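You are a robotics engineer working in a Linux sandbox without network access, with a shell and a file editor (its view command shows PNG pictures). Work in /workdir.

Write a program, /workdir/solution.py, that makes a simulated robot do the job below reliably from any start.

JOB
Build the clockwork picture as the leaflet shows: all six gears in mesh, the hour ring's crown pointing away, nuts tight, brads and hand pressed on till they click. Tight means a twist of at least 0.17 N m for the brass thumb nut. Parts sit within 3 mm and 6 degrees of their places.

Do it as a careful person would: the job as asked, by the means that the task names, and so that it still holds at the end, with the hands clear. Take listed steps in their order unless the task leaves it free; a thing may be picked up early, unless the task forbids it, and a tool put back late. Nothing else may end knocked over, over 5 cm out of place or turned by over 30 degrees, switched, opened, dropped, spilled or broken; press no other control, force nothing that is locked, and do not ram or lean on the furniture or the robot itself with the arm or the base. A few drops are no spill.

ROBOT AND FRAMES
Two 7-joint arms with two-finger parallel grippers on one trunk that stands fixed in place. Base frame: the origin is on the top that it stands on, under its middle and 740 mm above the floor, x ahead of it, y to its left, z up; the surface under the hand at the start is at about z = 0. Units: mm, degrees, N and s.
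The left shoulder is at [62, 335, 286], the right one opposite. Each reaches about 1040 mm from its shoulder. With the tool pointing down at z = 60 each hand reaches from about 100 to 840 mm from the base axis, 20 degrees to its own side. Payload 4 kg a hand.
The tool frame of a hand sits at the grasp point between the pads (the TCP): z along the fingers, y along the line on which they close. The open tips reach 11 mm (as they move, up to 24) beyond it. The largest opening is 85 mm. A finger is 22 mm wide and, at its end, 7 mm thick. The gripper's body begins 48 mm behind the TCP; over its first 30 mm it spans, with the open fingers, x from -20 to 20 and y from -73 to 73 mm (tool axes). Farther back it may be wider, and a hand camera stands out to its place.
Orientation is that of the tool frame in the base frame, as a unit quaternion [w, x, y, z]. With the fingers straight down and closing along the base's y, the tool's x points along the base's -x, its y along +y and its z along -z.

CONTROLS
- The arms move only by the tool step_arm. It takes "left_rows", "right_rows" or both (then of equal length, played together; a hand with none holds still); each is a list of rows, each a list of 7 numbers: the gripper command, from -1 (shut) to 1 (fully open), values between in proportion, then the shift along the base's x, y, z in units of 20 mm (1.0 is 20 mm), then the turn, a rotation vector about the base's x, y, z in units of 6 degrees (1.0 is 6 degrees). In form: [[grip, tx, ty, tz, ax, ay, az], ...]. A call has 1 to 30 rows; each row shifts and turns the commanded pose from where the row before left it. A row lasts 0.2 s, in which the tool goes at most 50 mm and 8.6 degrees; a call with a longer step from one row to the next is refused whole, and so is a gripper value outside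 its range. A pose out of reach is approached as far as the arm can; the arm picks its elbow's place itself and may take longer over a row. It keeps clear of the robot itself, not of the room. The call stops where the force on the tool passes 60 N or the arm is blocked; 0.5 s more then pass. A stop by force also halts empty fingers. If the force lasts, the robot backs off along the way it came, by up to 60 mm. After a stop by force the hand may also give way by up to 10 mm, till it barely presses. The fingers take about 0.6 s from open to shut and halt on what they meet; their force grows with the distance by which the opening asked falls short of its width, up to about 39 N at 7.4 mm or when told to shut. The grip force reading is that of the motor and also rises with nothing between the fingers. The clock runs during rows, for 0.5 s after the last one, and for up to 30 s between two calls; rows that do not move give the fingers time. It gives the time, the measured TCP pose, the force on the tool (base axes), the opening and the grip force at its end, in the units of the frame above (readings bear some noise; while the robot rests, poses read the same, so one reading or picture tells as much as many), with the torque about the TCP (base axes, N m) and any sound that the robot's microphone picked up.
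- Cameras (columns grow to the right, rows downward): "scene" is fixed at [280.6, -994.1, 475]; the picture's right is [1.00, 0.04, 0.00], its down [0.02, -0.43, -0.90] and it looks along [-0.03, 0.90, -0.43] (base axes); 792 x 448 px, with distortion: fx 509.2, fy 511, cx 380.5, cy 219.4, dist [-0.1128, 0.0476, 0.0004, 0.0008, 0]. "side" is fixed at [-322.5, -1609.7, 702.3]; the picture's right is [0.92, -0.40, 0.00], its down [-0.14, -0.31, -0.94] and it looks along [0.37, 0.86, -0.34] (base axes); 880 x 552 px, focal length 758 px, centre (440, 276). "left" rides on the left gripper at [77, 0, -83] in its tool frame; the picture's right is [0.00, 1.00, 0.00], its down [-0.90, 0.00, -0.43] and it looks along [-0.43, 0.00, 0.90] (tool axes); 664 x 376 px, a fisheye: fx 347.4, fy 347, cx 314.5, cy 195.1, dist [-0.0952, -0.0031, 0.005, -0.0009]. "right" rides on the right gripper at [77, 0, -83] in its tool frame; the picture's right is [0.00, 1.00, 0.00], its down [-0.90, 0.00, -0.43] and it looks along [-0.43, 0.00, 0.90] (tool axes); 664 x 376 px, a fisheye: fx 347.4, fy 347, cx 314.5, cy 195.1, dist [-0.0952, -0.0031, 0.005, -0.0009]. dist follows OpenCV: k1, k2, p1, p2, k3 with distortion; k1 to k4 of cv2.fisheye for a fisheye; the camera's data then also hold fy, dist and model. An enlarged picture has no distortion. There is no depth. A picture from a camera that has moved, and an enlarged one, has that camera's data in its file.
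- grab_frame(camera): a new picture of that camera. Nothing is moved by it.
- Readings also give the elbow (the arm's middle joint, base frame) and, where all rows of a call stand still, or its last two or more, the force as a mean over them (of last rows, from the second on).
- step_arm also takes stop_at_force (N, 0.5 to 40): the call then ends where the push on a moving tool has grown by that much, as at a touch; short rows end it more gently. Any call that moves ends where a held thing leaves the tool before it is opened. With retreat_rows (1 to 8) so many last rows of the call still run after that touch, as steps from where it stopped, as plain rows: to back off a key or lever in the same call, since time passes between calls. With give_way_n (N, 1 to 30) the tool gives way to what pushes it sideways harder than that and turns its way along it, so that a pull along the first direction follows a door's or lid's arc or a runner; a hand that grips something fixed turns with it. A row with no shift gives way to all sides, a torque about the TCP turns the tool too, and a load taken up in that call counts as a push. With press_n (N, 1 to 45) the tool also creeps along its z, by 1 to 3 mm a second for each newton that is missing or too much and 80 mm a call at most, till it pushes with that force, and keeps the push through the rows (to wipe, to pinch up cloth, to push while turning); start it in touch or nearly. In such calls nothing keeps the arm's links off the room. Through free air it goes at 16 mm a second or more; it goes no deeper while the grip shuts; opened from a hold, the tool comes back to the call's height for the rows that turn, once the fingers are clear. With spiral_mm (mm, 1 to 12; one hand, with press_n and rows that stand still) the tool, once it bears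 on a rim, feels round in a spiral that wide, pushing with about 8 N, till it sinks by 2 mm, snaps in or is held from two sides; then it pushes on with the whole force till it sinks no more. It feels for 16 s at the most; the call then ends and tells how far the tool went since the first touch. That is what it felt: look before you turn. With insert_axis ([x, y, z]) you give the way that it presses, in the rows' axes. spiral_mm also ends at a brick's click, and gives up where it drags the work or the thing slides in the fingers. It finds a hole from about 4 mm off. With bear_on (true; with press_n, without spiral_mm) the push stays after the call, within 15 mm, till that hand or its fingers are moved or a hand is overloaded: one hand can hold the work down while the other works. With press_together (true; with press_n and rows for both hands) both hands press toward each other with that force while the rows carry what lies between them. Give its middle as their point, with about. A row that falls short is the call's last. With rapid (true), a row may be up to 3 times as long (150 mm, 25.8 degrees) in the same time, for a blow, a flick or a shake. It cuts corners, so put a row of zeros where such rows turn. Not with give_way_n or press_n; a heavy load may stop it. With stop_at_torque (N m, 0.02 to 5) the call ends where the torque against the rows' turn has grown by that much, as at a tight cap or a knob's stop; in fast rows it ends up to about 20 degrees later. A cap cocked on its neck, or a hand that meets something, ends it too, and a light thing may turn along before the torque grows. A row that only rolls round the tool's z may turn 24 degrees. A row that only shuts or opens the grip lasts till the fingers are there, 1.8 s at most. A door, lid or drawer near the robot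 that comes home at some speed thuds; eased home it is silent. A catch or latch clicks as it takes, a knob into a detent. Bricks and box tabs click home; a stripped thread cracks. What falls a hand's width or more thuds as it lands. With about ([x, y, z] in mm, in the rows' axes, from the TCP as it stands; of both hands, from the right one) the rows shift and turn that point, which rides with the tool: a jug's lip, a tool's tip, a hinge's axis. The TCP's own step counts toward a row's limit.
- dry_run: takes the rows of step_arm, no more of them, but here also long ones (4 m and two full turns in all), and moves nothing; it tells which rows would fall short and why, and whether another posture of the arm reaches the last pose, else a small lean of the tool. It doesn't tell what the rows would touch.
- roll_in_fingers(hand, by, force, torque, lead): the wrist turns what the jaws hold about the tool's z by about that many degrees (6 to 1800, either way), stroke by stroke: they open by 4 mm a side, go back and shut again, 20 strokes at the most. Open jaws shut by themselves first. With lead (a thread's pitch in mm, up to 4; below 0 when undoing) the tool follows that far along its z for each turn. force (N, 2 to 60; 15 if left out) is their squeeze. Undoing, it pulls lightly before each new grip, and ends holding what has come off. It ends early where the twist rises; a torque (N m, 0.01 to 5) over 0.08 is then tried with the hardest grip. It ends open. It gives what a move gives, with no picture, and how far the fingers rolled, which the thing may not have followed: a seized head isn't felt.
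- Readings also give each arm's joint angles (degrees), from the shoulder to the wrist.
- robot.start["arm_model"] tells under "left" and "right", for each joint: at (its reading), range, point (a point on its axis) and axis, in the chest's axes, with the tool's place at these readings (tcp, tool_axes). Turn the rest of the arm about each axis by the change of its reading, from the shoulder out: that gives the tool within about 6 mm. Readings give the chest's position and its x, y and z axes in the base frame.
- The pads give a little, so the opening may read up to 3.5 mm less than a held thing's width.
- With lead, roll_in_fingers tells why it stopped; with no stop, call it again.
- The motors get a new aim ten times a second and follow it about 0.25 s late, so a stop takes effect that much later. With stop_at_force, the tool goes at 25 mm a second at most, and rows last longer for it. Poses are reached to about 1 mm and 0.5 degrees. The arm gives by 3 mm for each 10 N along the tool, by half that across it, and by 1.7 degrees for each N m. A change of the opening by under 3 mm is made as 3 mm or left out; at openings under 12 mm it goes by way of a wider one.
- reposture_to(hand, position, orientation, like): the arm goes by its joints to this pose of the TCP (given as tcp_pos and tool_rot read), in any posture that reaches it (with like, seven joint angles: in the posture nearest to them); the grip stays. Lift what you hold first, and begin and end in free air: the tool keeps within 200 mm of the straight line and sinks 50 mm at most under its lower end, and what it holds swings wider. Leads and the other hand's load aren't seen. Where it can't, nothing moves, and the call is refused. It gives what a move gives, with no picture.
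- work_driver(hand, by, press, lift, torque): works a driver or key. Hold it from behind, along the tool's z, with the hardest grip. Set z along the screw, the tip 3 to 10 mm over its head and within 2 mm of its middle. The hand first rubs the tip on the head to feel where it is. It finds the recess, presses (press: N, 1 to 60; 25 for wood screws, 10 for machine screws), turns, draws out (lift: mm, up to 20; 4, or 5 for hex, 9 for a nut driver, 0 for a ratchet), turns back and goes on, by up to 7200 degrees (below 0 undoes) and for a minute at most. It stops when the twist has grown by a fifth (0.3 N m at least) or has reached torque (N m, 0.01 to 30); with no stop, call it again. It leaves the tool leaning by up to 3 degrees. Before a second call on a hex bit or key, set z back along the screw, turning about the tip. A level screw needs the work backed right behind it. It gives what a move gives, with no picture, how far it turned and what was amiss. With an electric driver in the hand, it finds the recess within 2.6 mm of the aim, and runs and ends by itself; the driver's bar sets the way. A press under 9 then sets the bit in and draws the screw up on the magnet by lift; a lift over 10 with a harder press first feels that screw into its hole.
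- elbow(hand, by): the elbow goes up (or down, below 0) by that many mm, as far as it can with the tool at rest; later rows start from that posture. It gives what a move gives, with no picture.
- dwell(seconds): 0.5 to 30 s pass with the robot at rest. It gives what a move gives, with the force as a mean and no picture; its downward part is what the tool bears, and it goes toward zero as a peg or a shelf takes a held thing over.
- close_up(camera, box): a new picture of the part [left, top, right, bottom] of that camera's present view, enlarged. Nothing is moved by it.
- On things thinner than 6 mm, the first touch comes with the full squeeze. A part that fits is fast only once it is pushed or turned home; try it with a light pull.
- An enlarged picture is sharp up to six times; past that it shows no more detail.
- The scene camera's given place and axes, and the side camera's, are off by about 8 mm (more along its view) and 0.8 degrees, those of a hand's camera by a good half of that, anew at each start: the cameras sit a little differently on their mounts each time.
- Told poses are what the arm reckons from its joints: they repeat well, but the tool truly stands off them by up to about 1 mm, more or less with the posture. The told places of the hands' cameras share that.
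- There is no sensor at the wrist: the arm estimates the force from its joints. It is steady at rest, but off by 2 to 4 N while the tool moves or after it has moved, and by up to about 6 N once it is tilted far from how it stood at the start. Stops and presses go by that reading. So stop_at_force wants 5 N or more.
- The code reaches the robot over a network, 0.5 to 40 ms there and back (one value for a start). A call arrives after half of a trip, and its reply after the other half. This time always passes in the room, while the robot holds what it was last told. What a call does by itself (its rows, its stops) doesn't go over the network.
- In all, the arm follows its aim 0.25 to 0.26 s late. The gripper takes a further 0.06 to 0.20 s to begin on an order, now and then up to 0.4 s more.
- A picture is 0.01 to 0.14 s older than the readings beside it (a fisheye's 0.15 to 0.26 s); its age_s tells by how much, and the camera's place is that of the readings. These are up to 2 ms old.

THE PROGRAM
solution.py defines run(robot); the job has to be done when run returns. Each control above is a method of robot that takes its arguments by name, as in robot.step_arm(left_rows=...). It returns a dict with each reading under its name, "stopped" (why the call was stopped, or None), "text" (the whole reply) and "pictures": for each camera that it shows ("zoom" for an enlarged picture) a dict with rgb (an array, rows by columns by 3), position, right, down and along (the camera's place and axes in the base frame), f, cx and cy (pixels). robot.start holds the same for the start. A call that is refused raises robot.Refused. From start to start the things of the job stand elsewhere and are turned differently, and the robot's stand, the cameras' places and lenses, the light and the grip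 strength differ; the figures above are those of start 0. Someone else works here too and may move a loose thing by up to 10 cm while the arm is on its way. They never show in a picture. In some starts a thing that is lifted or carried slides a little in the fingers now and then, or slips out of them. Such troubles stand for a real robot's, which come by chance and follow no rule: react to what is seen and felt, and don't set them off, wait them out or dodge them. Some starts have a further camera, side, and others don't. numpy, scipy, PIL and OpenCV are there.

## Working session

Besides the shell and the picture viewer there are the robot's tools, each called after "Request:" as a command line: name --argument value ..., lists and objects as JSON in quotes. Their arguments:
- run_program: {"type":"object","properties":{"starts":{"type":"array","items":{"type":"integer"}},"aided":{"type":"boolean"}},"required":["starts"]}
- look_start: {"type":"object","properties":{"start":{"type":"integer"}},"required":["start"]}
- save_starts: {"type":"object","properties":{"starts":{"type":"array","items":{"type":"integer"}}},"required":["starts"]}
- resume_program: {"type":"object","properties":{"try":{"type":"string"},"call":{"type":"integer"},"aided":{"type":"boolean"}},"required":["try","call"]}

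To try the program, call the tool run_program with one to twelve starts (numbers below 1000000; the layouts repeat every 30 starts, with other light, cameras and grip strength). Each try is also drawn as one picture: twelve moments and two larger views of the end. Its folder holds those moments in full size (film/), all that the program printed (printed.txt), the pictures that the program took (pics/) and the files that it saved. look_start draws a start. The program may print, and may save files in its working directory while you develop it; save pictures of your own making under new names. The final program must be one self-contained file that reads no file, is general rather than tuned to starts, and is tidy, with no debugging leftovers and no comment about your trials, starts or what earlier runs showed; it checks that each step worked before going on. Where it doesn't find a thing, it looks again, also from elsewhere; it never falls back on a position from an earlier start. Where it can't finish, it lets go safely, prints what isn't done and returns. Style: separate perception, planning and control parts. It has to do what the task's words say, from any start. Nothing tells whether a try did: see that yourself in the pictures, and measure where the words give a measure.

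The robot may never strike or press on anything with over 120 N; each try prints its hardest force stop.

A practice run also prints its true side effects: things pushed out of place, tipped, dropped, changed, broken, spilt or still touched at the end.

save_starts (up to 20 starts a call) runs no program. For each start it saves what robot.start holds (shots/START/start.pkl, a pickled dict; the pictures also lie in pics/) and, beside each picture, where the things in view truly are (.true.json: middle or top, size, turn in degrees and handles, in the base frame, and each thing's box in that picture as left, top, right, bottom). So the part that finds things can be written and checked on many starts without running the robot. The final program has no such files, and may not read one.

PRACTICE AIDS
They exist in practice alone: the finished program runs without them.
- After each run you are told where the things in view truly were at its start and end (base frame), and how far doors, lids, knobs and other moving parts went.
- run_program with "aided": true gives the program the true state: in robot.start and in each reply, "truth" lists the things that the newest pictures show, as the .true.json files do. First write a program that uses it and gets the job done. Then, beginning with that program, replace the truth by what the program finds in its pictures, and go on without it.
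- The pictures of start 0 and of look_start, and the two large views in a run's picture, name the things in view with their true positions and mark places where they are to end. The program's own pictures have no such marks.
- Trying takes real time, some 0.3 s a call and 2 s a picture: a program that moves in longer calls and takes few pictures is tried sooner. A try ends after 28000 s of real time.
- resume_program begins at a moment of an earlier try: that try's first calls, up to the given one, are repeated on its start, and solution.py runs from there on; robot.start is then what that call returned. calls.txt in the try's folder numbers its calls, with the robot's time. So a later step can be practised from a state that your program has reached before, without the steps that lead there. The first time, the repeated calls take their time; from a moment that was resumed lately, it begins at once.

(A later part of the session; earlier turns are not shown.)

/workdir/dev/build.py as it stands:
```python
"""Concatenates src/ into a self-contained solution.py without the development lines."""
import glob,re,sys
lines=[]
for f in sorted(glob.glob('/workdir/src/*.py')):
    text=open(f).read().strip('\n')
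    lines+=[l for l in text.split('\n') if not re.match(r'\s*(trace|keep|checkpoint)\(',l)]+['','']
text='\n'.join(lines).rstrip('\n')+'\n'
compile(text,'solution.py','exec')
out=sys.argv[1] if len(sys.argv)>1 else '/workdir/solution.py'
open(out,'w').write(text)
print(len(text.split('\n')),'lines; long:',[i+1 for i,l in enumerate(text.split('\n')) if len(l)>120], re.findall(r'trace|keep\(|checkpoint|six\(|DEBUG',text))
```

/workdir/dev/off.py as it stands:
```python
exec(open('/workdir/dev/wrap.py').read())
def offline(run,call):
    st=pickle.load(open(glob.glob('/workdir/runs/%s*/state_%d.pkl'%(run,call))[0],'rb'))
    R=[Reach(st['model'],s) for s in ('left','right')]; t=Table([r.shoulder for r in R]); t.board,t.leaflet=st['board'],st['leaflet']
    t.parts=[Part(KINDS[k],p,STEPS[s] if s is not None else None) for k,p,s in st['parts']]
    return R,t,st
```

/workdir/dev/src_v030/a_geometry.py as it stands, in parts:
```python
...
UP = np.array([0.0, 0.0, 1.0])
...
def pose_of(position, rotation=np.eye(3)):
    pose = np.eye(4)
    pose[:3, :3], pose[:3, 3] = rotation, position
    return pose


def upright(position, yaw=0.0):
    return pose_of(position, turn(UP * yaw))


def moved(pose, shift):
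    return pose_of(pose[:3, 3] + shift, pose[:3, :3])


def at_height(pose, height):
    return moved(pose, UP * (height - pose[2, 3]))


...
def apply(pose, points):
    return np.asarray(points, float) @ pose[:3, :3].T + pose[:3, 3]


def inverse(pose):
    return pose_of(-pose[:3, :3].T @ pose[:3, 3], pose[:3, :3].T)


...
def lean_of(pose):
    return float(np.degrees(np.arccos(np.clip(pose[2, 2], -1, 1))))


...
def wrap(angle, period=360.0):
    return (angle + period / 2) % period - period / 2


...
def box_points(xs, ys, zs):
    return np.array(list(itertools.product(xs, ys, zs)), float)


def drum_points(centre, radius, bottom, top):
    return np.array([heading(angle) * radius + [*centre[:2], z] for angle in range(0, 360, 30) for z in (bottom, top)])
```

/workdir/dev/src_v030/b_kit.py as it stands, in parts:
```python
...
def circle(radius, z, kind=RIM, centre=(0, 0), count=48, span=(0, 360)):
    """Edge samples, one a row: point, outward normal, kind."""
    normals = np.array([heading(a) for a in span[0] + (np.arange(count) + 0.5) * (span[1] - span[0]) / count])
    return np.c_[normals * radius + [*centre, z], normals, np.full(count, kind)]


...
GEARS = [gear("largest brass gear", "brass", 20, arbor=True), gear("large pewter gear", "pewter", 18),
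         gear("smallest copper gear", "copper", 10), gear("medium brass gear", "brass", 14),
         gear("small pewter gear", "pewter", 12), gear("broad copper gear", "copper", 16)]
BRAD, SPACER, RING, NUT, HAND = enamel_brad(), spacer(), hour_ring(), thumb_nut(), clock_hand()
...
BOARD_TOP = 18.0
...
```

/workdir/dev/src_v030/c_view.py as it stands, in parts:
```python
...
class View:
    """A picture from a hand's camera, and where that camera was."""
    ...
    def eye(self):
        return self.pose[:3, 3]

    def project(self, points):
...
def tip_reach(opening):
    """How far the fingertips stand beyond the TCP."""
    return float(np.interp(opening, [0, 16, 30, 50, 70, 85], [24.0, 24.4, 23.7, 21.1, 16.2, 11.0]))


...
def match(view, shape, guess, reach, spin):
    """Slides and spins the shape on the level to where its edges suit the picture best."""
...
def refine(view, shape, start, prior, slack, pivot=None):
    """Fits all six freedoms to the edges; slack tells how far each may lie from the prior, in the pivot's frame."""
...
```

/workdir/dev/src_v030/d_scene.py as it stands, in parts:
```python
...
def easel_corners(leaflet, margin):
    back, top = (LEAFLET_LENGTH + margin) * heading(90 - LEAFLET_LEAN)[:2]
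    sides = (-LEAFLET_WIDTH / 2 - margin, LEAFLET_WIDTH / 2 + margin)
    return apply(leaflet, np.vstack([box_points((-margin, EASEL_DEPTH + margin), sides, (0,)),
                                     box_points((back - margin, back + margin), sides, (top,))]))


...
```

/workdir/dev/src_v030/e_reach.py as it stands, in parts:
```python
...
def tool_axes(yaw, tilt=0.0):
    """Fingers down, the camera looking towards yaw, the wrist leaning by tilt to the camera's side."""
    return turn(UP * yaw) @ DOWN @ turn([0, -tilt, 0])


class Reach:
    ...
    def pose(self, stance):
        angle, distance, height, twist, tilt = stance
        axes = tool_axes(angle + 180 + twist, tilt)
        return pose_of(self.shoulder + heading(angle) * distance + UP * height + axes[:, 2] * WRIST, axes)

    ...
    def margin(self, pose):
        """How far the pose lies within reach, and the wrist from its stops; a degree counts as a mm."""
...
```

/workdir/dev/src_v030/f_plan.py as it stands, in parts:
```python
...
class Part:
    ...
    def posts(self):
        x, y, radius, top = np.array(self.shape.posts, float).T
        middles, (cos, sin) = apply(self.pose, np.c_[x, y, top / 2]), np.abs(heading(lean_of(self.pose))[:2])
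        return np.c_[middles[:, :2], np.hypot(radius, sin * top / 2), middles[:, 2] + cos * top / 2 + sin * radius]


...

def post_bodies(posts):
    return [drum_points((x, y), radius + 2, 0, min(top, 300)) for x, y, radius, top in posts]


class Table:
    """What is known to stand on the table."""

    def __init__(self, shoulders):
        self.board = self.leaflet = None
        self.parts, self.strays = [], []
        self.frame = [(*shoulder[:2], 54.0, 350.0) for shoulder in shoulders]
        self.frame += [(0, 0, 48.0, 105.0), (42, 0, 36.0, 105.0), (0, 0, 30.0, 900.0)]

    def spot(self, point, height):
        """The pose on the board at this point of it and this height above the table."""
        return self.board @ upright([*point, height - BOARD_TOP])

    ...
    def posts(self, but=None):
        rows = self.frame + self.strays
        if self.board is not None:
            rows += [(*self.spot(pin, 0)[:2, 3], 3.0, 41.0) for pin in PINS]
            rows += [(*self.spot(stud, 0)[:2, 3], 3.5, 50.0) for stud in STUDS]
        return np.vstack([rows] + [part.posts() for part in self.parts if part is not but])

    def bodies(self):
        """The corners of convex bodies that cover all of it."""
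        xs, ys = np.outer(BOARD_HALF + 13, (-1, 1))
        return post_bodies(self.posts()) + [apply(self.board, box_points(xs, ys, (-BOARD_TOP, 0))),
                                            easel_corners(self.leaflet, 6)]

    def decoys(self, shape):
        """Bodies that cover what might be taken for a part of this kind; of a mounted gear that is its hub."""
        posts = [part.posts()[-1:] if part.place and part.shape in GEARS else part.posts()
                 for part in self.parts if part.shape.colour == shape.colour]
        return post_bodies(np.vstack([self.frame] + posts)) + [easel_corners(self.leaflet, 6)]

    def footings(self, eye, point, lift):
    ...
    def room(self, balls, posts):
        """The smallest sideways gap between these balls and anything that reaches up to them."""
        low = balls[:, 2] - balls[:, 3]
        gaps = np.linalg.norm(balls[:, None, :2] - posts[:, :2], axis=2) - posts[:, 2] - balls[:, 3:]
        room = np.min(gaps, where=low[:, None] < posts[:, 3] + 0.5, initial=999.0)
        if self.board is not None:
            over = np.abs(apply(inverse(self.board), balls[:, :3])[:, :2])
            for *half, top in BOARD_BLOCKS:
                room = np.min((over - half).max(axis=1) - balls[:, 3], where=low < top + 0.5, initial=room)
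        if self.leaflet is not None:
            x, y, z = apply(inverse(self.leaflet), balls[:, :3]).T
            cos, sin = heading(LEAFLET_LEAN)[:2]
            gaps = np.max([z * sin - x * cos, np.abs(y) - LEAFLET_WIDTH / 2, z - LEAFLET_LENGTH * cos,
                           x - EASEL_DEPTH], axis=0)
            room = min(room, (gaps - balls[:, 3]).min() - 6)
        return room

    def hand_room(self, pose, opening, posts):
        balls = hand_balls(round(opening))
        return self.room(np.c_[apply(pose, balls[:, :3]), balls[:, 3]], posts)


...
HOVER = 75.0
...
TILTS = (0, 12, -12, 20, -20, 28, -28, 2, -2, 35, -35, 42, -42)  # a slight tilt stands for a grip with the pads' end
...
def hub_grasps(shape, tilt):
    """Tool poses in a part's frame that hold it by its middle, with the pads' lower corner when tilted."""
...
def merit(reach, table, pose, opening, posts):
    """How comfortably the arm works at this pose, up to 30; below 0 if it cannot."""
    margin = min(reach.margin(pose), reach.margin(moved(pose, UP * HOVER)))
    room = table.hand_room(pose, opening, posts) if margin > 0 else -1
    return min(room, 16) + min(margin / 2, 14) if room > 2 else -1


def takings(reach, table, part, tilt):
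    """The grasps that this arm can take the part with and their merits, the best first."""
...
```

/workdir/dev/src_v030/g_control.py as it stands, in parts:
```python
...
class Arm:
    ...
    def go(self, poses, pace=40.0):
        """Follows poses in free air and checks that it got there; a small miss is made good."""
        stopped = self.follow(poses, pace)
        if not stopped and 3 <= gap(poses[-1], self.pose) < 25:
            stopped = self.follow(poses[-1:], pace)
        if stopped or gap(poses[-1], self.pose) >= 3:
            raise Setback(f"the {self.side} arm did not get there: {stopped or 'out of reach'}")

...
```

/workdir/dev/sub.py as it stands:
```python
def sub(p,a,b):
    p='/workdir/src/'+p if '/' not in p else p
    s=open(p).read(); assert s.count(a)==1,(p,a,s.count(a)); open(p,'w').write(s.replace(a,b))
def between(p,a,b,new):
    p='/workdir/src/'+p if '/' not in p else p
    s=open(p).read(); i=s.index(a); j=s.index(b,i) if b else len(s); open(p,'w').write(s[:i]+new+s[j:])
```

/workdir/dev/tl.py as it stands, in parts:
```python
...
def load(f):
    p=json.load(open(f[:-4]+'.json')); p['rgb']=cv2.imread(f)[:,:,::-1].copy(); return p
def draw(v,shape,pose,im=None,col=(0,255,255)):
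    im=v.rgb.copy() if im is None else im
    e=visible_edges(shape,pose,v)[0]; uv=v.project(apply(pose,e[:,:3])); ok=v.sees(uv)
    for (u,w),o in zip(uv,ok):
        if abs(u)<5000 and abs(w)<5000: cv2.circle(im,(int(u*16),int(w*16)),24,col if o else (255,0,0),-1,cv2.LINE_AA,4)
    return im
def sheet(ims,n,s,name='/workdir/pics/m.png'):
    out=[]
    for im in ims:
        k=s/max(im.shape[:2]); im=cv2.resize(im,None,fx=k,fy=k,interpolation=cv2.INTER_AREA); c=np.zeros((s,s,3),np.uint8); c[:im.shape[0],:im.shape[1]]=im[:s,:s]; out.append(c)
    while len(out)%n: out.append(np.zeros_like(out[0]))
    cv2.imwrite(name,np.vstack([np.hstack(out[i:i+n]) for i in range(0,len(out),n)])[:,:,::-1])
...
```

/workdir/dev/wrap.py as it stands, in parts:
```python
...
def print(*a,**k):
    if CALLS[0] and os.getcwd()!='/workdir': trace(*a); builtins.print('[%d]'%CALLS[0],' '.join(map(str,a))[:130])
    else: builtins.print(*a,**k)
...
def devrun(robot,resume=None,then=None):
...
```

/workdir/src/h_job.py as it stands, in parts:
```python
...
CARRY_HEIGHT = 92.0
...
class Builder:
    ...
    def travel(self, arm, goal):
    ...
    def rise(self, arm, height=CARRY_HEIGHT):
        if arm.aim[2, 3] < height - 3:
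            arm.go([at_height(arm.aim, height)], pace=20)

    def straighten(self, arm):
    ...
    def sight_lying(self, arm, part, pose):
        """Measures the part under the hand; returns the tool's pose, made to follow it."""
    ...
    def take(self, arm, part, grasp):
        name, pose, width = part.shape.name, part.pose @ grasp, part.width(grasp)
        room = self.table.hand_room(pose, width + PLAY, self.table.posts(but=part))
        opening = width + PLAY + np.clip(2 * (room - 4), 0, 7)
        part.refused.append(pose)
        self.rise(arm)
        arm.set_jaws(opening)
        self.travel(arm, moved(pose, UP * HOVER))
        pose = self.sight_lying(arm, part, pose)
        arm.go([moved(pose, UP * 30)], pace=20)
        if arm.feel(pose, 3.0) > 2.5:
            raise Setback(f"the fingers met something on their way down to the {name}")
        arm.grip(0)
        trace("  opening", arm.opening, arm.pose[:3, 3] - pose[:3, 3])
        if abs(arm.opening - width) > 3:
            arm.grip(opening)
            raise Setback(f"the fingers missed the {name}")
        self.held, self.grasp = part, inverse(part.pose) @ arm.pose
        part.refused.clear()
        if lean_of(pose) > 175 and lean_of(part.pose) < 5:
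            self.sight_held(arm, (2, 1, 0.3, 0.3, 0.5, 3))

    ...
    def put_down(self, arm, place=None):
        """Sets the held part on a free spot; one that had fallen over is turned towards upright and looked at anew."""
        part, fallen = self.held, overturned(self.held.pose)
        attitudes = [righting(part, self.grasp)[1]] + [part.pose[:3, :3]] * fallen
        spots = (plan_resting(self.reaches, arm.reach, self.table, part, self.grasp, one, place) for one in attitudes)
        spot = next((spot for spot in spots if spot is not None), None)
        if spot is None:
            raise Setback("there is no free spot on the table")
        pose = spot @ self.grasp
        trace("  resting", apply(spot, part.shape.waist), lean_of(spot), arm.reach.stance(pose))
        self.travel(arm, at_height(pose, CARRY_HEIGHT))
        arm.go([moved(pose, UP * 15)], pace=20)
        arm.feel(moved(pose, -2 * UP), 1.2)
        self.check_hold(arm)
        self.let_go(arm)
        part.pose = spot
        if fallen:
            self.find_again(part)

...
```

```bash
cd /workdir && cat > /tmp/q.py <<'EOF'
exec(open('/workdir/dev/tl.py').read())
fs=sorted(glob.glob('/workdir/runs/030_start33/pics/*_left.png')+glob.glob('/workdir/runs/030_start33/pics/*_right.png'))
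c=[]
for f in fs[:60]:
    p=load(f); v=View(p,np.eye(4)); P=np.array([40,0,80.]); uv=v.project(P); loc=(P-v.eye)@v.pose[:3,:3]
    if loc[2]>0 and 120<uv[0]<540 and 40<uv[1]<330: c.append((np.linalg.norm(P-v.eye),f,v,uv))
c.sort(key=lambda x:x[0])
ims=[]
for d,f,v,uv in c[:6]:
    print(f[-14:],round(d),v.eye)
    k=4; im=cv2.resize(v.rgb,None,fx=k,fy=k,interpolation=cv2.INTER_CUBIC)
    for (x,y,r,top) in [(0,0,48,0),(0,0,48,105),(42,0,36,105)]:
        pts=v.project(circle(r,top,centre=(x,y))[:,:3])
        for u in pts: cv2.circle(im,tuple(int(a) for a in (u+.5)*k),2,(0,255,255),-1)
    u,w=(uv*k).astype(int); im=np.pad(im,((400,400),(400,400),(0,0)))[w:w+800,u:u+800]; ims.append(im)
sheet(ims,3,520)
EOF
python /tmp/q.py
```

```text
/290_right.png 273 [166.   97.4 301.8]
s/507_left.png 343 [273.  -11.8 331. ]
/041_right.png 344 [271.2  13.4 334.4]
s/100_left.png 345 [272.8 -11.8 334.7]
s/018_left.png 433 [280.2 130.3 416.3]
/027_right.png 434 [ 281.8 -129.4  416.8]
```

View /workdir/pics/m.png

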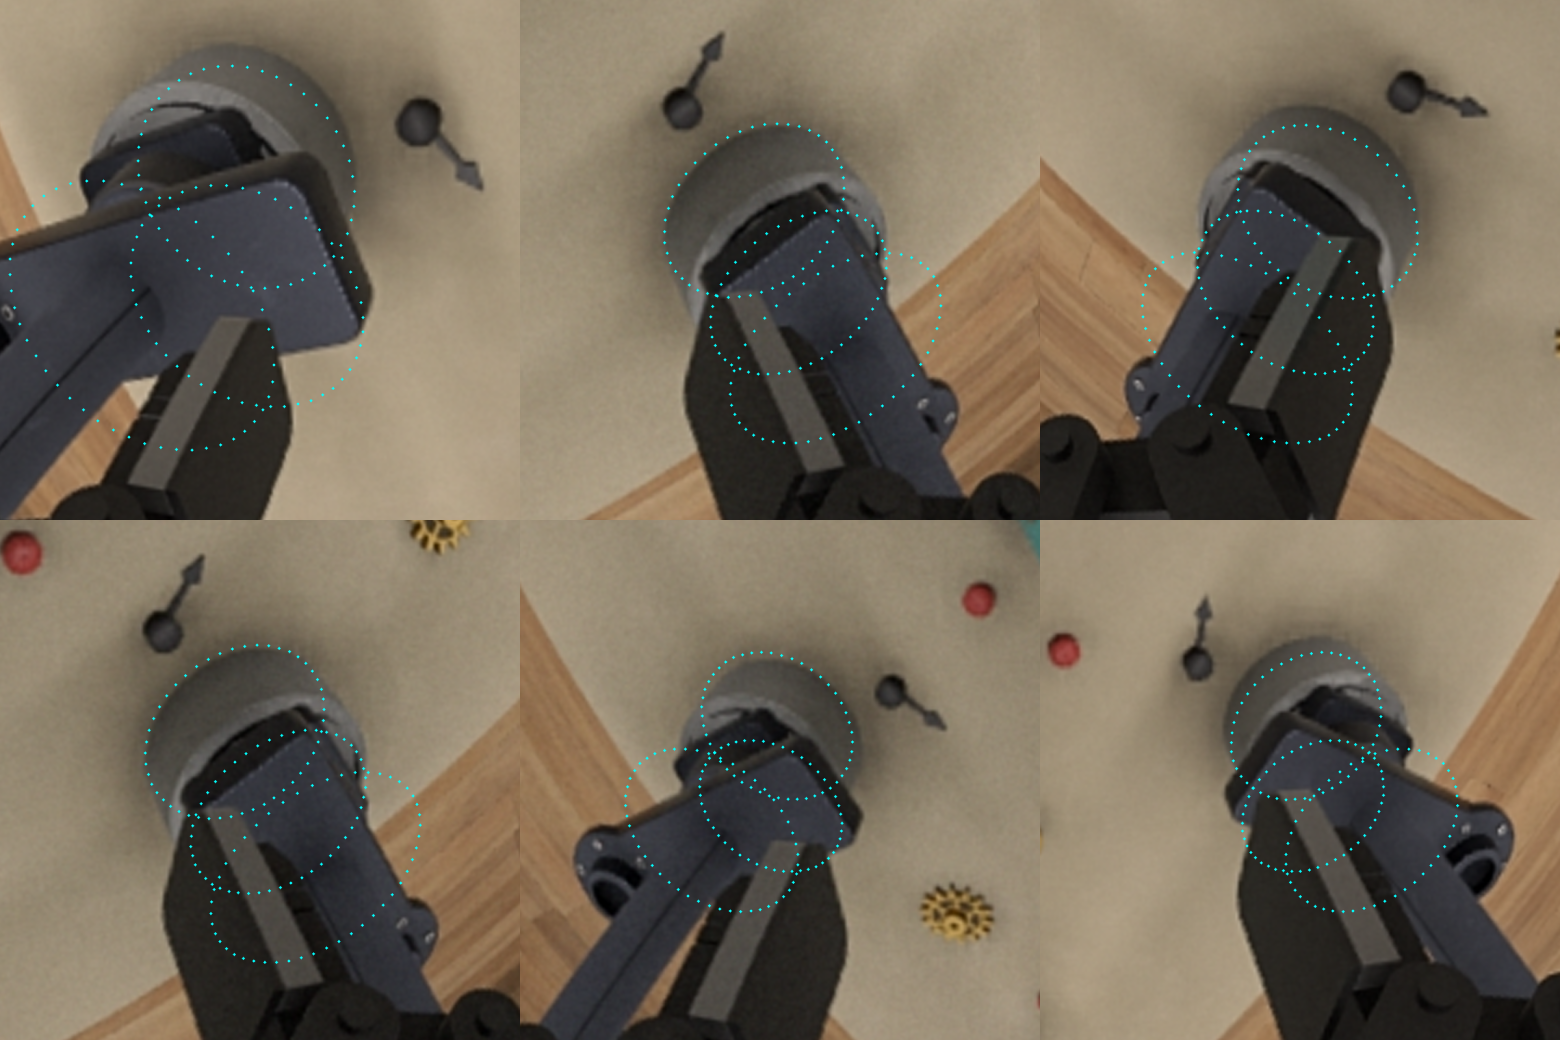

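```bash
cd /workdir && cat > /tmp/q.py <<'EOF'
exec(open('/workdir/dev/tl.py').read())
D='/workdir/runs/030_start33/pics/'
obs={'290_right':[(299,181),(362,338)],'018_left':[(283,229),(335,304)],'027_right':[(200,283),(257,208)],'507_left':[(203,290),(312,212)],'100_left':[None,None]}
V={k:View(load(D+k+'.png'),np.eye(4)) for k in obs}
def px(k,q):
    uv=V[k].project(np.array([40,0,80.])); u,w=(uv*4).astype(int); return (np.array([u-400,w-400])+np.array(q)*800/520)/4-.5
for k in obs:
    for q in obs[k]:
        if q:
            print(k,q,[least_squares(lambda x:V[k].project(np.r_[x,z])-px(k,q),[60,0]).x for z in (90,100,110)])
EOF
python /tmp/q.py
```

```text
290_right (299, 181) [array([67.07, 25.04]), array([71.74, 28.45]), array([76.41, 31.87])]
290_right (362, 338) [array([ 66.19, -26.52]), array([ 70.9 , -20.67]), array([ 75.62, -14.82])]
018_left (283, 229) [array([67.76, 13.89]), array([74.27, 17.45]), array([80.78, 21.02])]
018_left (335, 304) [array([ 67.68, -30.2 ]), array([ 74.19, -25.29]), array([ 80.7 , -20.37])]
027_right (200, 283) [array([69.57, 18.23]), array([76.06, 13.71]), array([82.56,  9.19])]
027_right (257, 208) [array([ 66.8 , -26.07]), array([ 73.38, -29.23]), array([ 79.96, -32.39])]
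507_left (203, 290) [array([55.71, 22.9 ]), array([64.73, 21.46]), array([73.74, 20.02])]
507_left (312, 212) [array([ 53.45, -26.1 ]), array([ 62.56, -25.51]), array([ 71.67, -24.91])]
```

```bash
cd /workdir && python - <<'EOF'
exec(open('/workdir/dev/sub.py').read())
between('f_plan.py','def hub_grasps','def lug_grasps','''def hub_grasps(shape, tilt):
    """Tool poses in a part's frame that hold it by its middle, with the pads' lower corner when tilted."""
    lead, found = 6.5 * np.sign(tilt), []
    height = shape.grip_height + (11 - abs(lead)) * np.sin(np.radians(abs(tilt)))
    reach = np.array([lead, 0, tip_reach(shape.grip_width)])
    for yaw in range(0, 360, 10):
        over_pointer = shape is HAND and abs(wrap(yaw, 180)) > 20
        if tilt or not over_pointer:
            axes = tool_axes(yaw, tilt)
            found.append(pose_of(UP * (height + 1.3 * over_pointer) - axes @ reach, axes))
    return found


''')
EOF
cat > dev/t14.py <<'EOF'
exec(open('/workdir/dev/off.py').read())
R,t,st=offline('024_start3',450)
t.board=moved(t.board,[50,-150,0]); t.parts=[]
name=sys.argv[1]; shape={'brad':BRAD,'hand':HAND,'nut':NUT,'gear':GEARS[0],'spacer':SPACER}[name]
def ok(x,y,yaw):
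    p=Part(shape,upright([x,y,0],yaw)); t.parts=[p]
    if t.room(np.array([[x,y,0,shape.posts[0][2]+8]]),np.array(t.frame[:3]))<0: return ' '
    for tilt in TILTS:
        for r in R:
            if takings(r,t,p,tilt): return '.' if tilt==0 else str(abs(tilt)//10)
    return '#'
ys=range(0,521,20)
print('     '+''.join('%-5d'%y for y in ys[::5]))
for x in range(200,-21,-20): print('%4d '%x+''.join(ok(x,y,-67) for y in ys),flush=True)
EOF
(python dev/t14.py brad > /tmp/a.txt &  python dev/t14.py hand > /tmp/b.txt; wait); paste /tmp/a.txt /tmp/b.txt
```

```text
     0    100  200  300  400  500  	     0    100  200  300  400  500  
 200 ..................111121111	 200 111...............111121111
 180 ...................11122111	 180 ...................11122111
 160 ..............1122112122111	 160 ..............1122112122111
 140 .............12222222222211	 140 .11.........112222222222211
 120 11..........122    33222211	 120 111........1122    33222211
 100 2211........22      3222221	 100 2211.......122      3222221
  80 ##211.......23      3322221	  80 ##211......123      3322221
  60   #11.......2        322221	  60   #11.......2       3322221
  40    211......23      3322221	  40    211......23      3322221
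  20     11......22      3222221	  20     11......22      3222221
   0     21......122    33222211	   0     21......122    33222211
 -20     11.......12222222222211	 -20     11......112222222222211
```

```bash
cd /workdir && python - <<'EOF'
exec(open('/workdir/dev/sub.py').read())
sub('f_plan.py','''def post_bodies(posts):
    return [drum_points((x, y), radius + 2, 0, min(top, 300)) for x, y, radius, top in posts]
''','''def post_bodies(posts):
    return [drum_points((x, y), radius + 2, 0, min(top, 300)) for x, y, radius, top in posts]


# A plate juts out over the foot of the robot's mast. What lies under it is reached on a slant.
PLATE_FRONT, PLATE_SIDE, PLATE_BOTTOM, PLATE_TOP = 71.0, 28.0, 62.0, 102.0
PLATE = box_points((-PLATE_FRONT, PLATE_FRONT), (-PLATE_SIDE, PLATE_SIDE), (PLATE_BOTTOM, PLATE_TOP))
SLANT = 0.4


def lifted(pose, lift):
    """The tool's pose so much higher, and backed out from under the plate if it is near it."""
    x, y, z = apply(pose, UP * tip_reach(0))
    under = x < PLATE_FRONT + 45 and abs(y) < PLATE_SIDE + 45 and z < PLATE_TOP
    return moved(pose, np.array([SLANT * under, 0, 1]) * lift)
''')
sub('f_plan.py','''        self.frame += [(0, 0, 48.0, 105.0), (42, 0, 36.0, 105.0), (0, 0, 30.0, 900.0)]
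''','''        self.frame += [(0, 0, 48.0, PLATE_TOP), (0, 0, 30.0, 900.0)]
''')
sub('f_plan.py','''        return post_bodies(self.posts()) + [apply(self.board, box_points(xs, ys, (-BOARD_TOP, 0))),
                                            easel_corners(self.leaflet, 6)]
''','''        board = apply(self.board, box_points(xs, ys, (-BOARD_TOP, 0)))
        return post_bodies(self.posts()) + [PLATE, board, easel_corners(self.leaflet, 6)]
''')
sub('f_plan.py','''        return post_bodies(np.vstack([self.frame] + posts)) + [easel_corners(self.leaflet, 6)]
''','''        return post_bodies(np.vstack([self.frame] + posts)) + [PLATE, easel_corners(self.leaflet, 6)]
''')
sub('f_plan.py','''        if self.board is not None:
            over = np.abs(''','''        x, y, z, radius = balls.T
        front = PLATE_FRONT - SLANT * np.maximum(PLATE_BOTTOM - z - radius, 0)
        gaps = np.hypot(np.maximum(np.abs(x) - front, 0), np.maximum(np.abs(y) - PLATE_SIDE, 0)) - radius
        room = np.min(gaps, where=low < PLATE_TOP + 0.5, initial=room)
        if self.board is not None:
            over = np.abs(''')
sub('f_plan.py','''(over - half).max(axis=1) - balls[:, 3], where''','''(over - half).max(axis=1) - radius, where''')
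sub('f_plan.py','''(gaps - balls[:, 3]).min() - 6)''','''(gaps - radius).min() - 6)''')
sub('f_plan.py','''reach.margin(moved(pose, UP * HOVER)))''','''reach.margin(lifted(pose, HOVER)))''')
sub('h_job.py','''            arm.go([at_height(arm.aim, height)], pace=20)
''','''            arm.go([lifted(arm.aim, height - arm.aim[2, 3])], pace=20)
''')
sub('h_job.py','''        self.travel(arm, moved(pose, UP * HOVER))
        pose = self.sight_lying(arm, part, pose)
        arm.go([moved(pose, UP * 30)], pace=20)
''','''        self.travel(arm, lifted(pose, HOVER))
        pose = self.sight_lying(arm, part, pose)
        arm.go([lifted(pose, 30)], pace=20)
''')
sub('h_job.py','''        self.travel(arm, at_height(pose, CARRY_HEIGHT))
        arm.go([moved(pose, UP * 15)], pace=20)
''','''        self.travel(arm, lifted(pose, CARRY_HEIGHT - pose[2, 3]))
        arm.go([lifted(pose, 15)], pace=20)
''')
sub('/workdir/dev/t14.py',"np.array(t.frame[:3])","np.array(t.frame[:3])")
EOF
(python dev/t14.py brad > /tmp/a.txt &  python dev/t14.py hand > /tmp/b.txt; wait); paste /tmp/a.txt /tmp/b.txt
```

```text
     0    100  200  300  400  500  	     0    100  200  300  400  500  
 200 ..................111121111	 200 111...............111121111
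 180 ...................11122111	 180 ...................11122111
 160 ..............1122112122111	 160 ..............1122112122111
 140 .............12222222222211	 140 ............112222222222211
 120 11..........122    33222211	 120 111........1122    33222211
 100 111.........22      3222221	 100 111........122      3222221
  80 22211.......23      3322221	  80 22211......123      3322221
  60    111......2        322221	  60    111......2       3322221
  40    211......23      3322221	  40    211......23      3322221
  20     1.......22      3222221	  20     11......22      3222221
   0     11......122    33222211	   0     11......122    33222211
 -20     11.......12222222222211	 -20     11......112222222222211
```

```bash
cd /workdir && python - <<'EOF'
exec(open('/workdir/dev/sub.py').read())
sub('f_plan.py','''    room = table.hand_room(pose, opening, posts) if margin > 0 else -1
''','''    room = min(table.hand_room(lifted(pose, lift), opening, posts) for lift in (0, 12)) if margin > 0 else -1
''')
EOF
cat > dev/t14.py <<'EOF'
exec(open('/workdir/dev/off.py').read())
name=sys.argv[1]; shape={'brad':BRAD,'hand':HAND,'nut':NUT,'gear':GEARS[0],'spacer':SPACER}[name]
R,t,st=offline(sys.argv[3],int(sys.argv[4])); t.parts=[]
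def ok(x,y,yaw):
    p=Part(shape,upright([x,y,0],yaw)); t.parts=[p]; r=shape.posts[0][2]+8
    if np.hypot(x,y)<48+r or (np.hypot(x,y)>130 and t.room(np.array([[x,y,0,r]]),np.array(t.frame))<0): return ' '
    for tilt in TILTS:
        for r in R:
            if takings(r,t,p,tilt): return '.' if tilt==0 else str(abs(tilt)//10)
    return '#'
if sys.argv[2]=='near': xs,ys=range(120,-1,-10),range(-100,101,10)
else: xs,ys=range(700,0,-25),range(750,-751,-25)
print('leaflet',six(t.leaflet),'board',t.board[:2,3])
for x in xs: print('%4d '%x+''.join(ok(x,y,-67) for y in ys)+'|',flush=True)
EOF
(python dev/t14.py brad near 024_start3 450 > /tmp/a.txt &  python dev/t14.py gear near 024_start3 450 > /tmp/b.txt; wait); paste /tmp/a.txt /tmp/b.txt | tail -13
(python dev/t14.py brad far 024_start3 450 > /tmp/a.txt &  python dev/t14.py brad far 029_start37 509 > /tmp/b.txt 2>&1; wait); paste /tmp/a.txt /tmp/b.txt | cut -c1-150; ls runs/029_start37/state* | head -3
```

```text
 120 ........111111.......|	 120 .....................|
 110 ......111111111......|	 110 ......111111111......|
 100 .....11111111111.....|	 100 .....11111111111.....|
  90 ....11222222222111...|	  90 ....1122222222211....|
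  80 ..11122222222222111..|	  80 ....122       221....|
  70 .1111222233332221111.|	  70 ...11           11...|
  60 .1111223     32211111|	  60 ...1             1...|
  50 111122         221111|	  50 ..1               ...|
  40 11112           22111|	  40 ..1               1..|
  30 11122           22111|	  30 ..                 ..|
  20 1112             211.|	  20 .1                 ..|
  10 1122             2211|	  10 .1                 1.|
   0 1112             2111|	   0 .1                 1.|
leaflet [409.76 194.82   0.     0.     0.    -3.  ] board [265.74 150.1 ]	Traceback (most recent call last):
 700 211111.......................111.......................111112|	  File "/workdir/dev/t14.py", line 3, in <module>
 675 1111.........11222111111111..............................1111|	    R,t,st=offline(sys.argv[3],int(sys.argv[4])); t.parts=[]
 650 11...........1################2111.........................11|	           ~~~~~~~^^^^^^^^^^^^^^^^^^^^^^^^^^^^^^
 625 1...........12              ####21..........................1|	  File "<string>", line 3, in offline
 600 ............12                  21...........................|	IndexError: list index out of range
 575 ............12                  22...........................|	
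 550 ............22                  22...........................|	
 525 ............22                  21...........................|	
 500 ............22                  21...........................|	
 475 .............2                  21...........................|	
 450 .............2                  1............................|	
 425 ..............                  1............................|	
 400 ..............                  .............................|	
 375 .............................   .............................|	
 350 ...................           ...............................|	
 325 ...............111.           1............111...............|	
 300 ............11111.             .............11111............|	
 275 ...........111111.             .............111111...........|	
 250 .........11111111.             .............11111111.........|	
 225 .........1111111..             ..............1111111.........|	
 200 ........11111211...           ...............11211111........|	
 175 .......111112111...           ...............111211111.......|	
 150 .......1111221222221.....................1222122221111.......|	
 125 .......111122223  321...................123  322221111.......|	
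 100 ......111122223     2.......11111.......2     322221111......|	
  75 ......111122223     21.....1222221.....12     322221111......|	
  50 ......111122223     21....112   211....12     322221111......|	
  25 ......111122223     21.....2     21.....2     322221111......|	
runs/029_start37/state_112.pkl
runs/029_start37/state_130.pkl
runs/029_start37/state_159.pkl
```

```bash
cd /workdir && cp solution.py dev/solution_v030.py && cat > solution.py <<'EOF'
exec(open('/workdir/dev/wrap.py').read())
def run(robot): devrun(robot)
EOF
python dev/build.py /tmp/check.py
```

```text
1834 lines; long: [] []
```

Request:
run_program --starts '[33,63]' --aided true

```text
start 33: the program ran to its end; ended at 1482 s after 557 calls; force stops 0; side effects: none; picture: runs/031_start33/film.png
truly, at the start (base frame, mm): largest brass gear middle [360.0, 576.0, 14.0], turned -99.0 degrees; large pewter gear middle [208.0, -110.0, 7.0], turned -30.0 degrees; smallest copper gear middle [148.0, 310.0, 7.0], turned 157.0 degrees; medium brass gear middle [29.0, -151.0, 7.0], turned 118.0 degrees; small pewter gear middle [171.0, -280.0, 7.0], turned -78.0 degrees; broad copper gear middle [304.0, -103.0, 7.0], turned -27.0 degrees; copper spacer middle [278.0, 338.0, 7.0], turned -31.0 degrees; copper spacer middle [98.0, 402.0, 7.0], turned -4.0 degrees; hour ring middle [219.0, 451.0, 12.0], turned 2.0 degrees; enamel brad middle [279.0, -178.0, 6.0], turned -165.0 degrees; enamel brad middle [498.0, -51.0, 6.0], turned 175.0 degrees; enamel brad middle [46.0, -242.0, 6.0], turned -48.0 degrees; enamel brad middle [148.0, 22.0, 6.0], turned -15.0 degrees; enamel brad middle [325.0, 434.0, 6.0], turned 163.0 degrees; brass thumb nut middle [115.0, 137.0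, 7.0], turned -94.0 degrees; brass thumb nut middle [390.0, 466.0, 7.0], turned -165.0 degrees
truly, at the end (base frame, mm): largest brass gear middle [266.0, 222.0, 34.0], turned 177.0 degrees; large pewter gear middle [278.0, 164.0, 27.0], turned -10.0 degrees; smallest copper gear middle [243.0, 140.0, 27.0], turned -155.0 degrees; medium brass gear middle [233.0, 104.0, 27.0], turned 97.0 degrees; small pewter gear middle [271.0, 92.0, 27.0], turned -109.0 degrees; broad copper gear middle [298.0, 58.0, 27.0], turned -21.0 degrees; copper spacer middle [318.0, 222.0, 25.0], turned -179.0 degrees; copper spacer middle [213.0, 221.0, 25.0], turned -109.0 degrees; hour ring middle [272.0, 222.0, 34.0], turned -90.0 degrees; enamel brad middle [233.0, 105.0, 40.0], turned -90.0 degrees; enamel brad middle [271.0, 92.0, 40.0], turned 150.0 degrees; enamel brad middle [297.0, 58.0, 40.0], turned -105.0 degrees; enamel brad middle [278.0, 165.0, 40.0], turned 91.0 degrees; enamel brad middle [243.0, 140.0, 40.0], turned 137.0 degrees; brass thumb nut middle [213.0, 221.0, 44.0], turned 120.0 degrees; brass thumb nut middle [319.0, 221.0, 44.0], turned -103.0 degrees
[557] DONE 17

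start 63: the program ran to its end; ended at 1475 s after 848 calls; force stops 0; side effects: gc brad3 on the floor; picture: runs/031_start63/film.png
truly, at the start (base frame, mm): largest brass gear middle [360.0, 576.0, 14.0], turned -99.0 degrees; large pewter gear middle [208.0, -111.0, 7.0], turned -30.0 degrees; smallest copper gear middle [148.0, 310.0, 7.0], turned 156.0 degrees; medium brass gear middle [29.0, -151.0, 7.0], turned 118.0 degrees; small pewter gear middle [171.0, -280.0, 7.0], turned -78.0 degrees; broad copper gear middle [304.0, -103.0, 7.0], turned -27.0 degrees; copper spacer middle [278.0, 338.0, 7.0], turned -31.0 degrees; copper spacer middle [98.0, 402.0, 7.0], turned -4.0 degrees; hour ring middle [219.0, 451.0, 12.0], turned 2.0 degrees; enamel brad middle [279.0, -178.0, 6.0], turned -165.0 degrees; enamel brad middle [498.0, -51.0, 6.0], turned 175.0 degrees; enamel brad middle [46.0, -242.0, 6.0], turned -48.0 degrees; enamel brad middle [148.0, 22.0, 6.0], turned -15.0 degrees; enamel brad middle [325.0, 434.0, 6.0], turned 163.0 degrees; brass thumb nut middle [115.0, 137.0, 7.0], turned -94.0 degrees; brass thumb nut middle [390.0, 466.0, 7.0], turned -165.0 degrees
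truly, at the end (base frame, mm): largest brass gear middle [265.0, 222.0, 34.0], turned 74.0 degrees; large pewter gear middle [278.0, 165.0, 27.0], turned -17.0 degrees; smallest copper gear middle [242.0, 141.0, 27.0], turned 2.0 degrees; medium brass gear middle [233.0, 105.0, 27.0], turned 114.0 degrees; small pewter gear middle [271.0, 93.0, 27.0], turned -97.0 degrees; broad copper gear middle [297.0, 59.0, 27.0], turned -8.0 degrees; copper spacer middle [278.0, 338.0, 7.0], turned -31.0 degrees; copper spacer middle [98.0, 402.0, 7.0], turned -4.0 degrees; hour ring middle [219.0, 451.0, 12.0], turned 2.0 degrees; enamel brad middle [233.0, 105.0, 40.0], turned -60.0 degrees; enamel brad middle [271.0, 93.0, 40.0], turned 150.0 degrees; enamel brad middle [722.0, -1311.0, -732.0], turned 79.0 degrees; enamel brad middle [277.0, 165.0, 40.0], turned -75.0 degrees; enamel brad middle [242.0, 141.0, 40.0], turned 104.0 degrees; brass thumb nut middle [115.0, 137.0, 7.0], turned -94.0 degrees; brass thumb nut middle [390.0, 466.0, 7.0], turned -165.0 degrees
[342] Setback: the right arm did not get there: stopped in row 7 (right hand): the held thing left the tool; the commanded pose is now t
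[450] Setback: no enamel brad is to be seen
[500] Setback: no enamel brad is to be seen
[550] Setback: no enamel brad is to be seen
[597] Setback: no enamel brad is to be seen
[647] Setback: no enamel brad is to be seen
[696] Setback: no enamel brad is to be seen
[748] Setback: no enamel brad is to be seen
[797] Setback: no enamel brad is to be seen
[848] Setback: no enamel brad is to be seen
[848] GAVE UP the enamel brad could not be fitted
```

```bash
cd /workdir && awk -F'[][]' '$2>=330 && $2<=352' runs/031_start63/trace.txt | cut -c1-230; sed -n '336,346p' runs/031_start63/calls.txt; ls runs/031_start63/pics | sed -n '225,250p' | tr '\n' ' '; echo; grep -h "left the tool" runs/0*/trace.txt runs/0*/printed.txt | cut -c1-120 | sort | uniq -c
```

```text
[330]     heard snap
[330]   press 25 [-0.19  0.62 -2.57] [-3.8, -8.0, 26.1]
[334]   board [264.94 149.91  18.15  -0.08   0.04   0.25]
[335]   seat [ 0.09  0.3   0.34 -0.24  0.17  0.41] 0.94 0.94
[335] == step 10 enamel brad t 604.0
[337]   lies enamel brad right [  46.06 -241.19    0.05   -0.02    0.02   12.47] 0.84 0.84 [ 79.55 300.97 -27.88  -7.6   42.01]
[339]     feel [ 0.68 -0.15  0.56] [-1.0, -1.4, 1.2] None
[340]   opening 15.5 [ 0.78 -0.05  0.56]
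[340]   resting [145.84 -60.6    4.1 ] 0.0 [ 47.24 439.57 -27.35 -32.87  42.02]
[342] Setback: the right arm did not get there: stopped in row 7 (right hand): the held thing left the tool; the commanded pose is now the measured one
[342] == setback t 618.5
[343]     heard thud, thud, thud
[345]     spots []
[348]       fits enamel brad [(0, 0, 0, 0.0, 0.0), (90, 25, 8, 0.0, 0.0), (90, 28, 8, 0.0, 0.0), (90, 106, 8, 0.0, 0.0)]
[348]     blob [  20. -236.] 14.14 None None
[349]     blob [ 510. -566.] 84.85 None None
[349]     spots []
336 609.0 s step_arm
337 609.0 s close_up
338 610.6 s step_arm
339 613.8 s step_arm
340 614.7 s step_arm
341 616.8 s step_arm
342 618.5 s step_arm
343 619.9 s step_arm
344 623.4 s step_arm
345 623.4 s grab_frame
346 629.8 s step_arm
275_zoom.json 275_zoom.png 278_zoom.json 278_zoom.png 279_zoom.json 279_zoom.png 291_zoom.json 291_zoom.png 292_zoom.json 292_zoom.png 296_zoom.json 296_zoom.png 300_zoom.json 300_zoom.png 303_zoom.json 303_zoom.png 304_zoom.json 304_zoom.png 316_zoom.json 316_zoom.png 317_zoom.json 317_zoom.png 319_zoom.json 319_zoom.png 323_zoom.json 323_zoom.png 
      2 Setback: the left arm did not get there: stopped in row 5 (left hand): the held thing left the tool; the commanded pose 
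      1 Setback: the right arm did not get there: stopped in row 13 (right hand): the held thing left the tool; the commanded po
      1 Setback: the right arm did not get there: stopped in row 4 (right hand): the held thing left the tool; the commanded pos
      2 Setback: the right arm did not get there: stopped in row 6 (right hand): the held thing left the tool; the commanded pos
      2 [342] Setback: the right arm did not get there: stopped in row 7 (right hand): the held thing left the tool; the command
      1 setback: the right arm did not get there: stopped in row 6 (right hand): the held thing left the tool; the commanded pos
```

View /workdir/runs/031_start63/film.png

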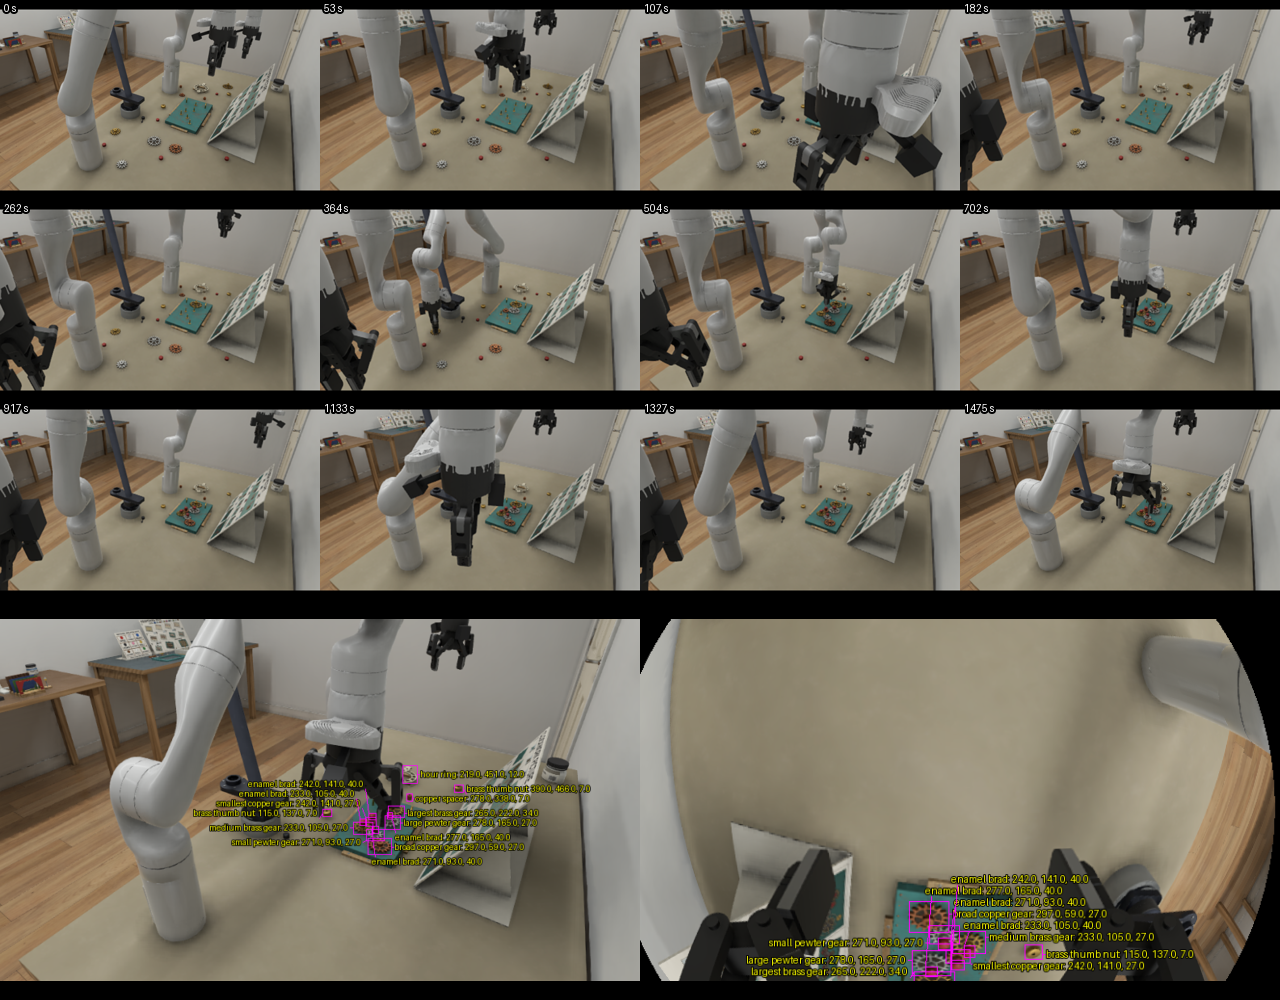

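```bash
cd /workdir && cat > solution.py <<'EOF'
exec(open('/workdir/dev/wrap.py').read())
def run(robot):
    print({k:robot.start[k] for k in ('right_opening','right_finger_force','right_tcp_pos')})
    robot.close_up(camera='right',box=[235,170,395,330])
EOF
```

```text
(no output)
```

Request:
resume_program --try "031_start63" --call 341 --aided true

```text
start 63: the program ran to its end; ended at 617 s after 1 calls; force stops 0; side effects: gc brad3 is still touched; gc brad3 does not stay where it was left; picture: runs/032_start63/film.png
truly, at the start (base frame, mm): largest brass gear middle [360.0, 576.0, 14.0], turned -99.0 degrees; large pewter gear middle [208.0, -111.0, 7.0], turned -30.0 degrees; smallest copper gear middle [148.0, 310.0, 7.0], turned 156.0 degrees; medium brass gear middle [29.0, -151.0, 7.0], turned 118.0 degrees; small pewter gear middle [171.0, -280.0, 7.0], turned -78.0 degrees; broad copper gear middle [304.0, -103.0, 7.0], turned -27.0 degrees; copper spacer middle [278.0, 338.0, 7.0], turned -31.0 degrees; copper spacer middle [98.0, 402.0, 7.0], turned -4.0 degrees; hour ring middle [219.0, 451.0, 12.0], turned 2.0 degrees; enamel brad middle [279.0, -178.0, 6.0], turned -165.0 degrees; enamel brad middle [498.0, -51.0, 6.0], turned 175.0 degrees; enamel brad middle [46.0, -242.0, 6.0], turned -48.0 degrees; enamel brad middle [148.0, 22.0, 6.0], turned -15.0 degrees; enamel brad middle [325.0, 434.0, 6.0], turned 163.0 degrees; brass thumb nut middle [115.0, 137.0, 7.0], turned -94.0 degrees; brass thumb nut middle [390.0, 466.0, 7.0], turned -165.0 degrees
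truly, at the end (base frame, mm): largest brass gear middle [265.0, 222.0, 34.0], turned 74.0 degrees; large pewter gear middle [278.0, 165.0, 27.0], turned -17.0 degrees; smallest copper gear middle [242.0, 141.0, 27.0], turned 2.0 degrees; medium brass gear middle [233.0, 105.0, 27.0], turned 114.0 degrees; small pewter gear middle [271.0, 93.0, 27.0], turned -97.0 degrees; broad copper gear middle [297.0, 59.0, 27.0], turned -8.0 degrees; copper spacer middle [278.0, 338.0, 7.0], turned -31.0 degrees; copper spacer middle [98.0, 402.0, 7.0], turned -4.0 degrees; hour ring middle [219.0, 451.0, 12.0], turned 2.0 degrees; enamel brad middle [233.0, 105.0, 40.0], turned -60.0 degrees; enamel brad middle [271.0, 93.0, 40.0], turned 150.0 degrees; enamel brad middle [47.0, -241.0, 70.0], turned -47.0 degrees; enamel brad middle [277.0, 165.0, 40.0], turned -75.0 degrees; enamel brad middle [242.0, 141.0, 40.0], turned 104.0 degrees; brass thumb nut middle [115.0, 137.0, 7.0], turned -94.0 degrees; brass thumb nut middle [390.0, 466.0, 7.0], turned -165.0 degrees
{'right_opening': 15.5, 'right_finger_force': 39.0, 'right_tcp_pos': [50.0, -230.3, 93.1]}
```

```bash
cd /workdir && ls runs/032_start63/pics | tail -4; python - <<'EOF'
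exec(open('/workdir/dev/tl.py').read())
f=sorted(glob.glob('/workdir/runs/032_start63/pics/*_zoom.png'))[-1]
sheet([load(f)['rgb']],1,600)
EOF
```

```text
384_zoom.json
384_zoom.png
```

View /workdir/pics/m.png

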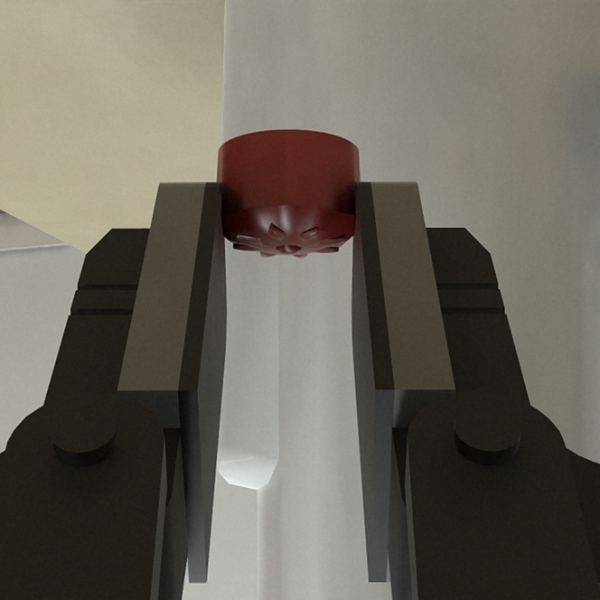

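```bash
cd /workdir && python - <<'EOF'
exec(open('/workdir/dev/off.py').read())
R,t,st=offline('031_start63',335)
f=sorted(glob.glob('/workdir/runs/032_start63/pics/*_zoom.png'))[-1]
v=View(load(f),st['arms'][1][0])
# tool pose from camera
tool=v.told@inverse(TOLD); print(tool[:3,3], lean_of(tool))
fit=refine(v,BRAD,match(v,BRAD,upright([46.8,-241.2,65]),6,15),upright([46.8,-241.2,65]),(1,1,3,6,6,20)); print(six(fit.pose),fit.quality,fit.extent)
im=draw(v,BRAD,fit.pose)
for x in (11,-11):
  for y in (-7.75,7.75,-14.75,14.75):
    P=apply(tool,[x,y,24.4]); u=v.project(P); cv2.circle(im,tuple(int(a) for a in u),4,(255,255,0),-1); 
  print(x,P-fit.pose[:3,3])
sheet([im],1,700)
EOF
```

```text
[  50.62 -230.61   93.01] 137.91205902033926
[  46.62 -240.48   65.04   -2.29    0.93  -15.8 ] 0.8333333333333334 0.8260869565217391
11 [15.44 -2.5   2.47]
-11 [ 10.36 -18.02  17.22]
```

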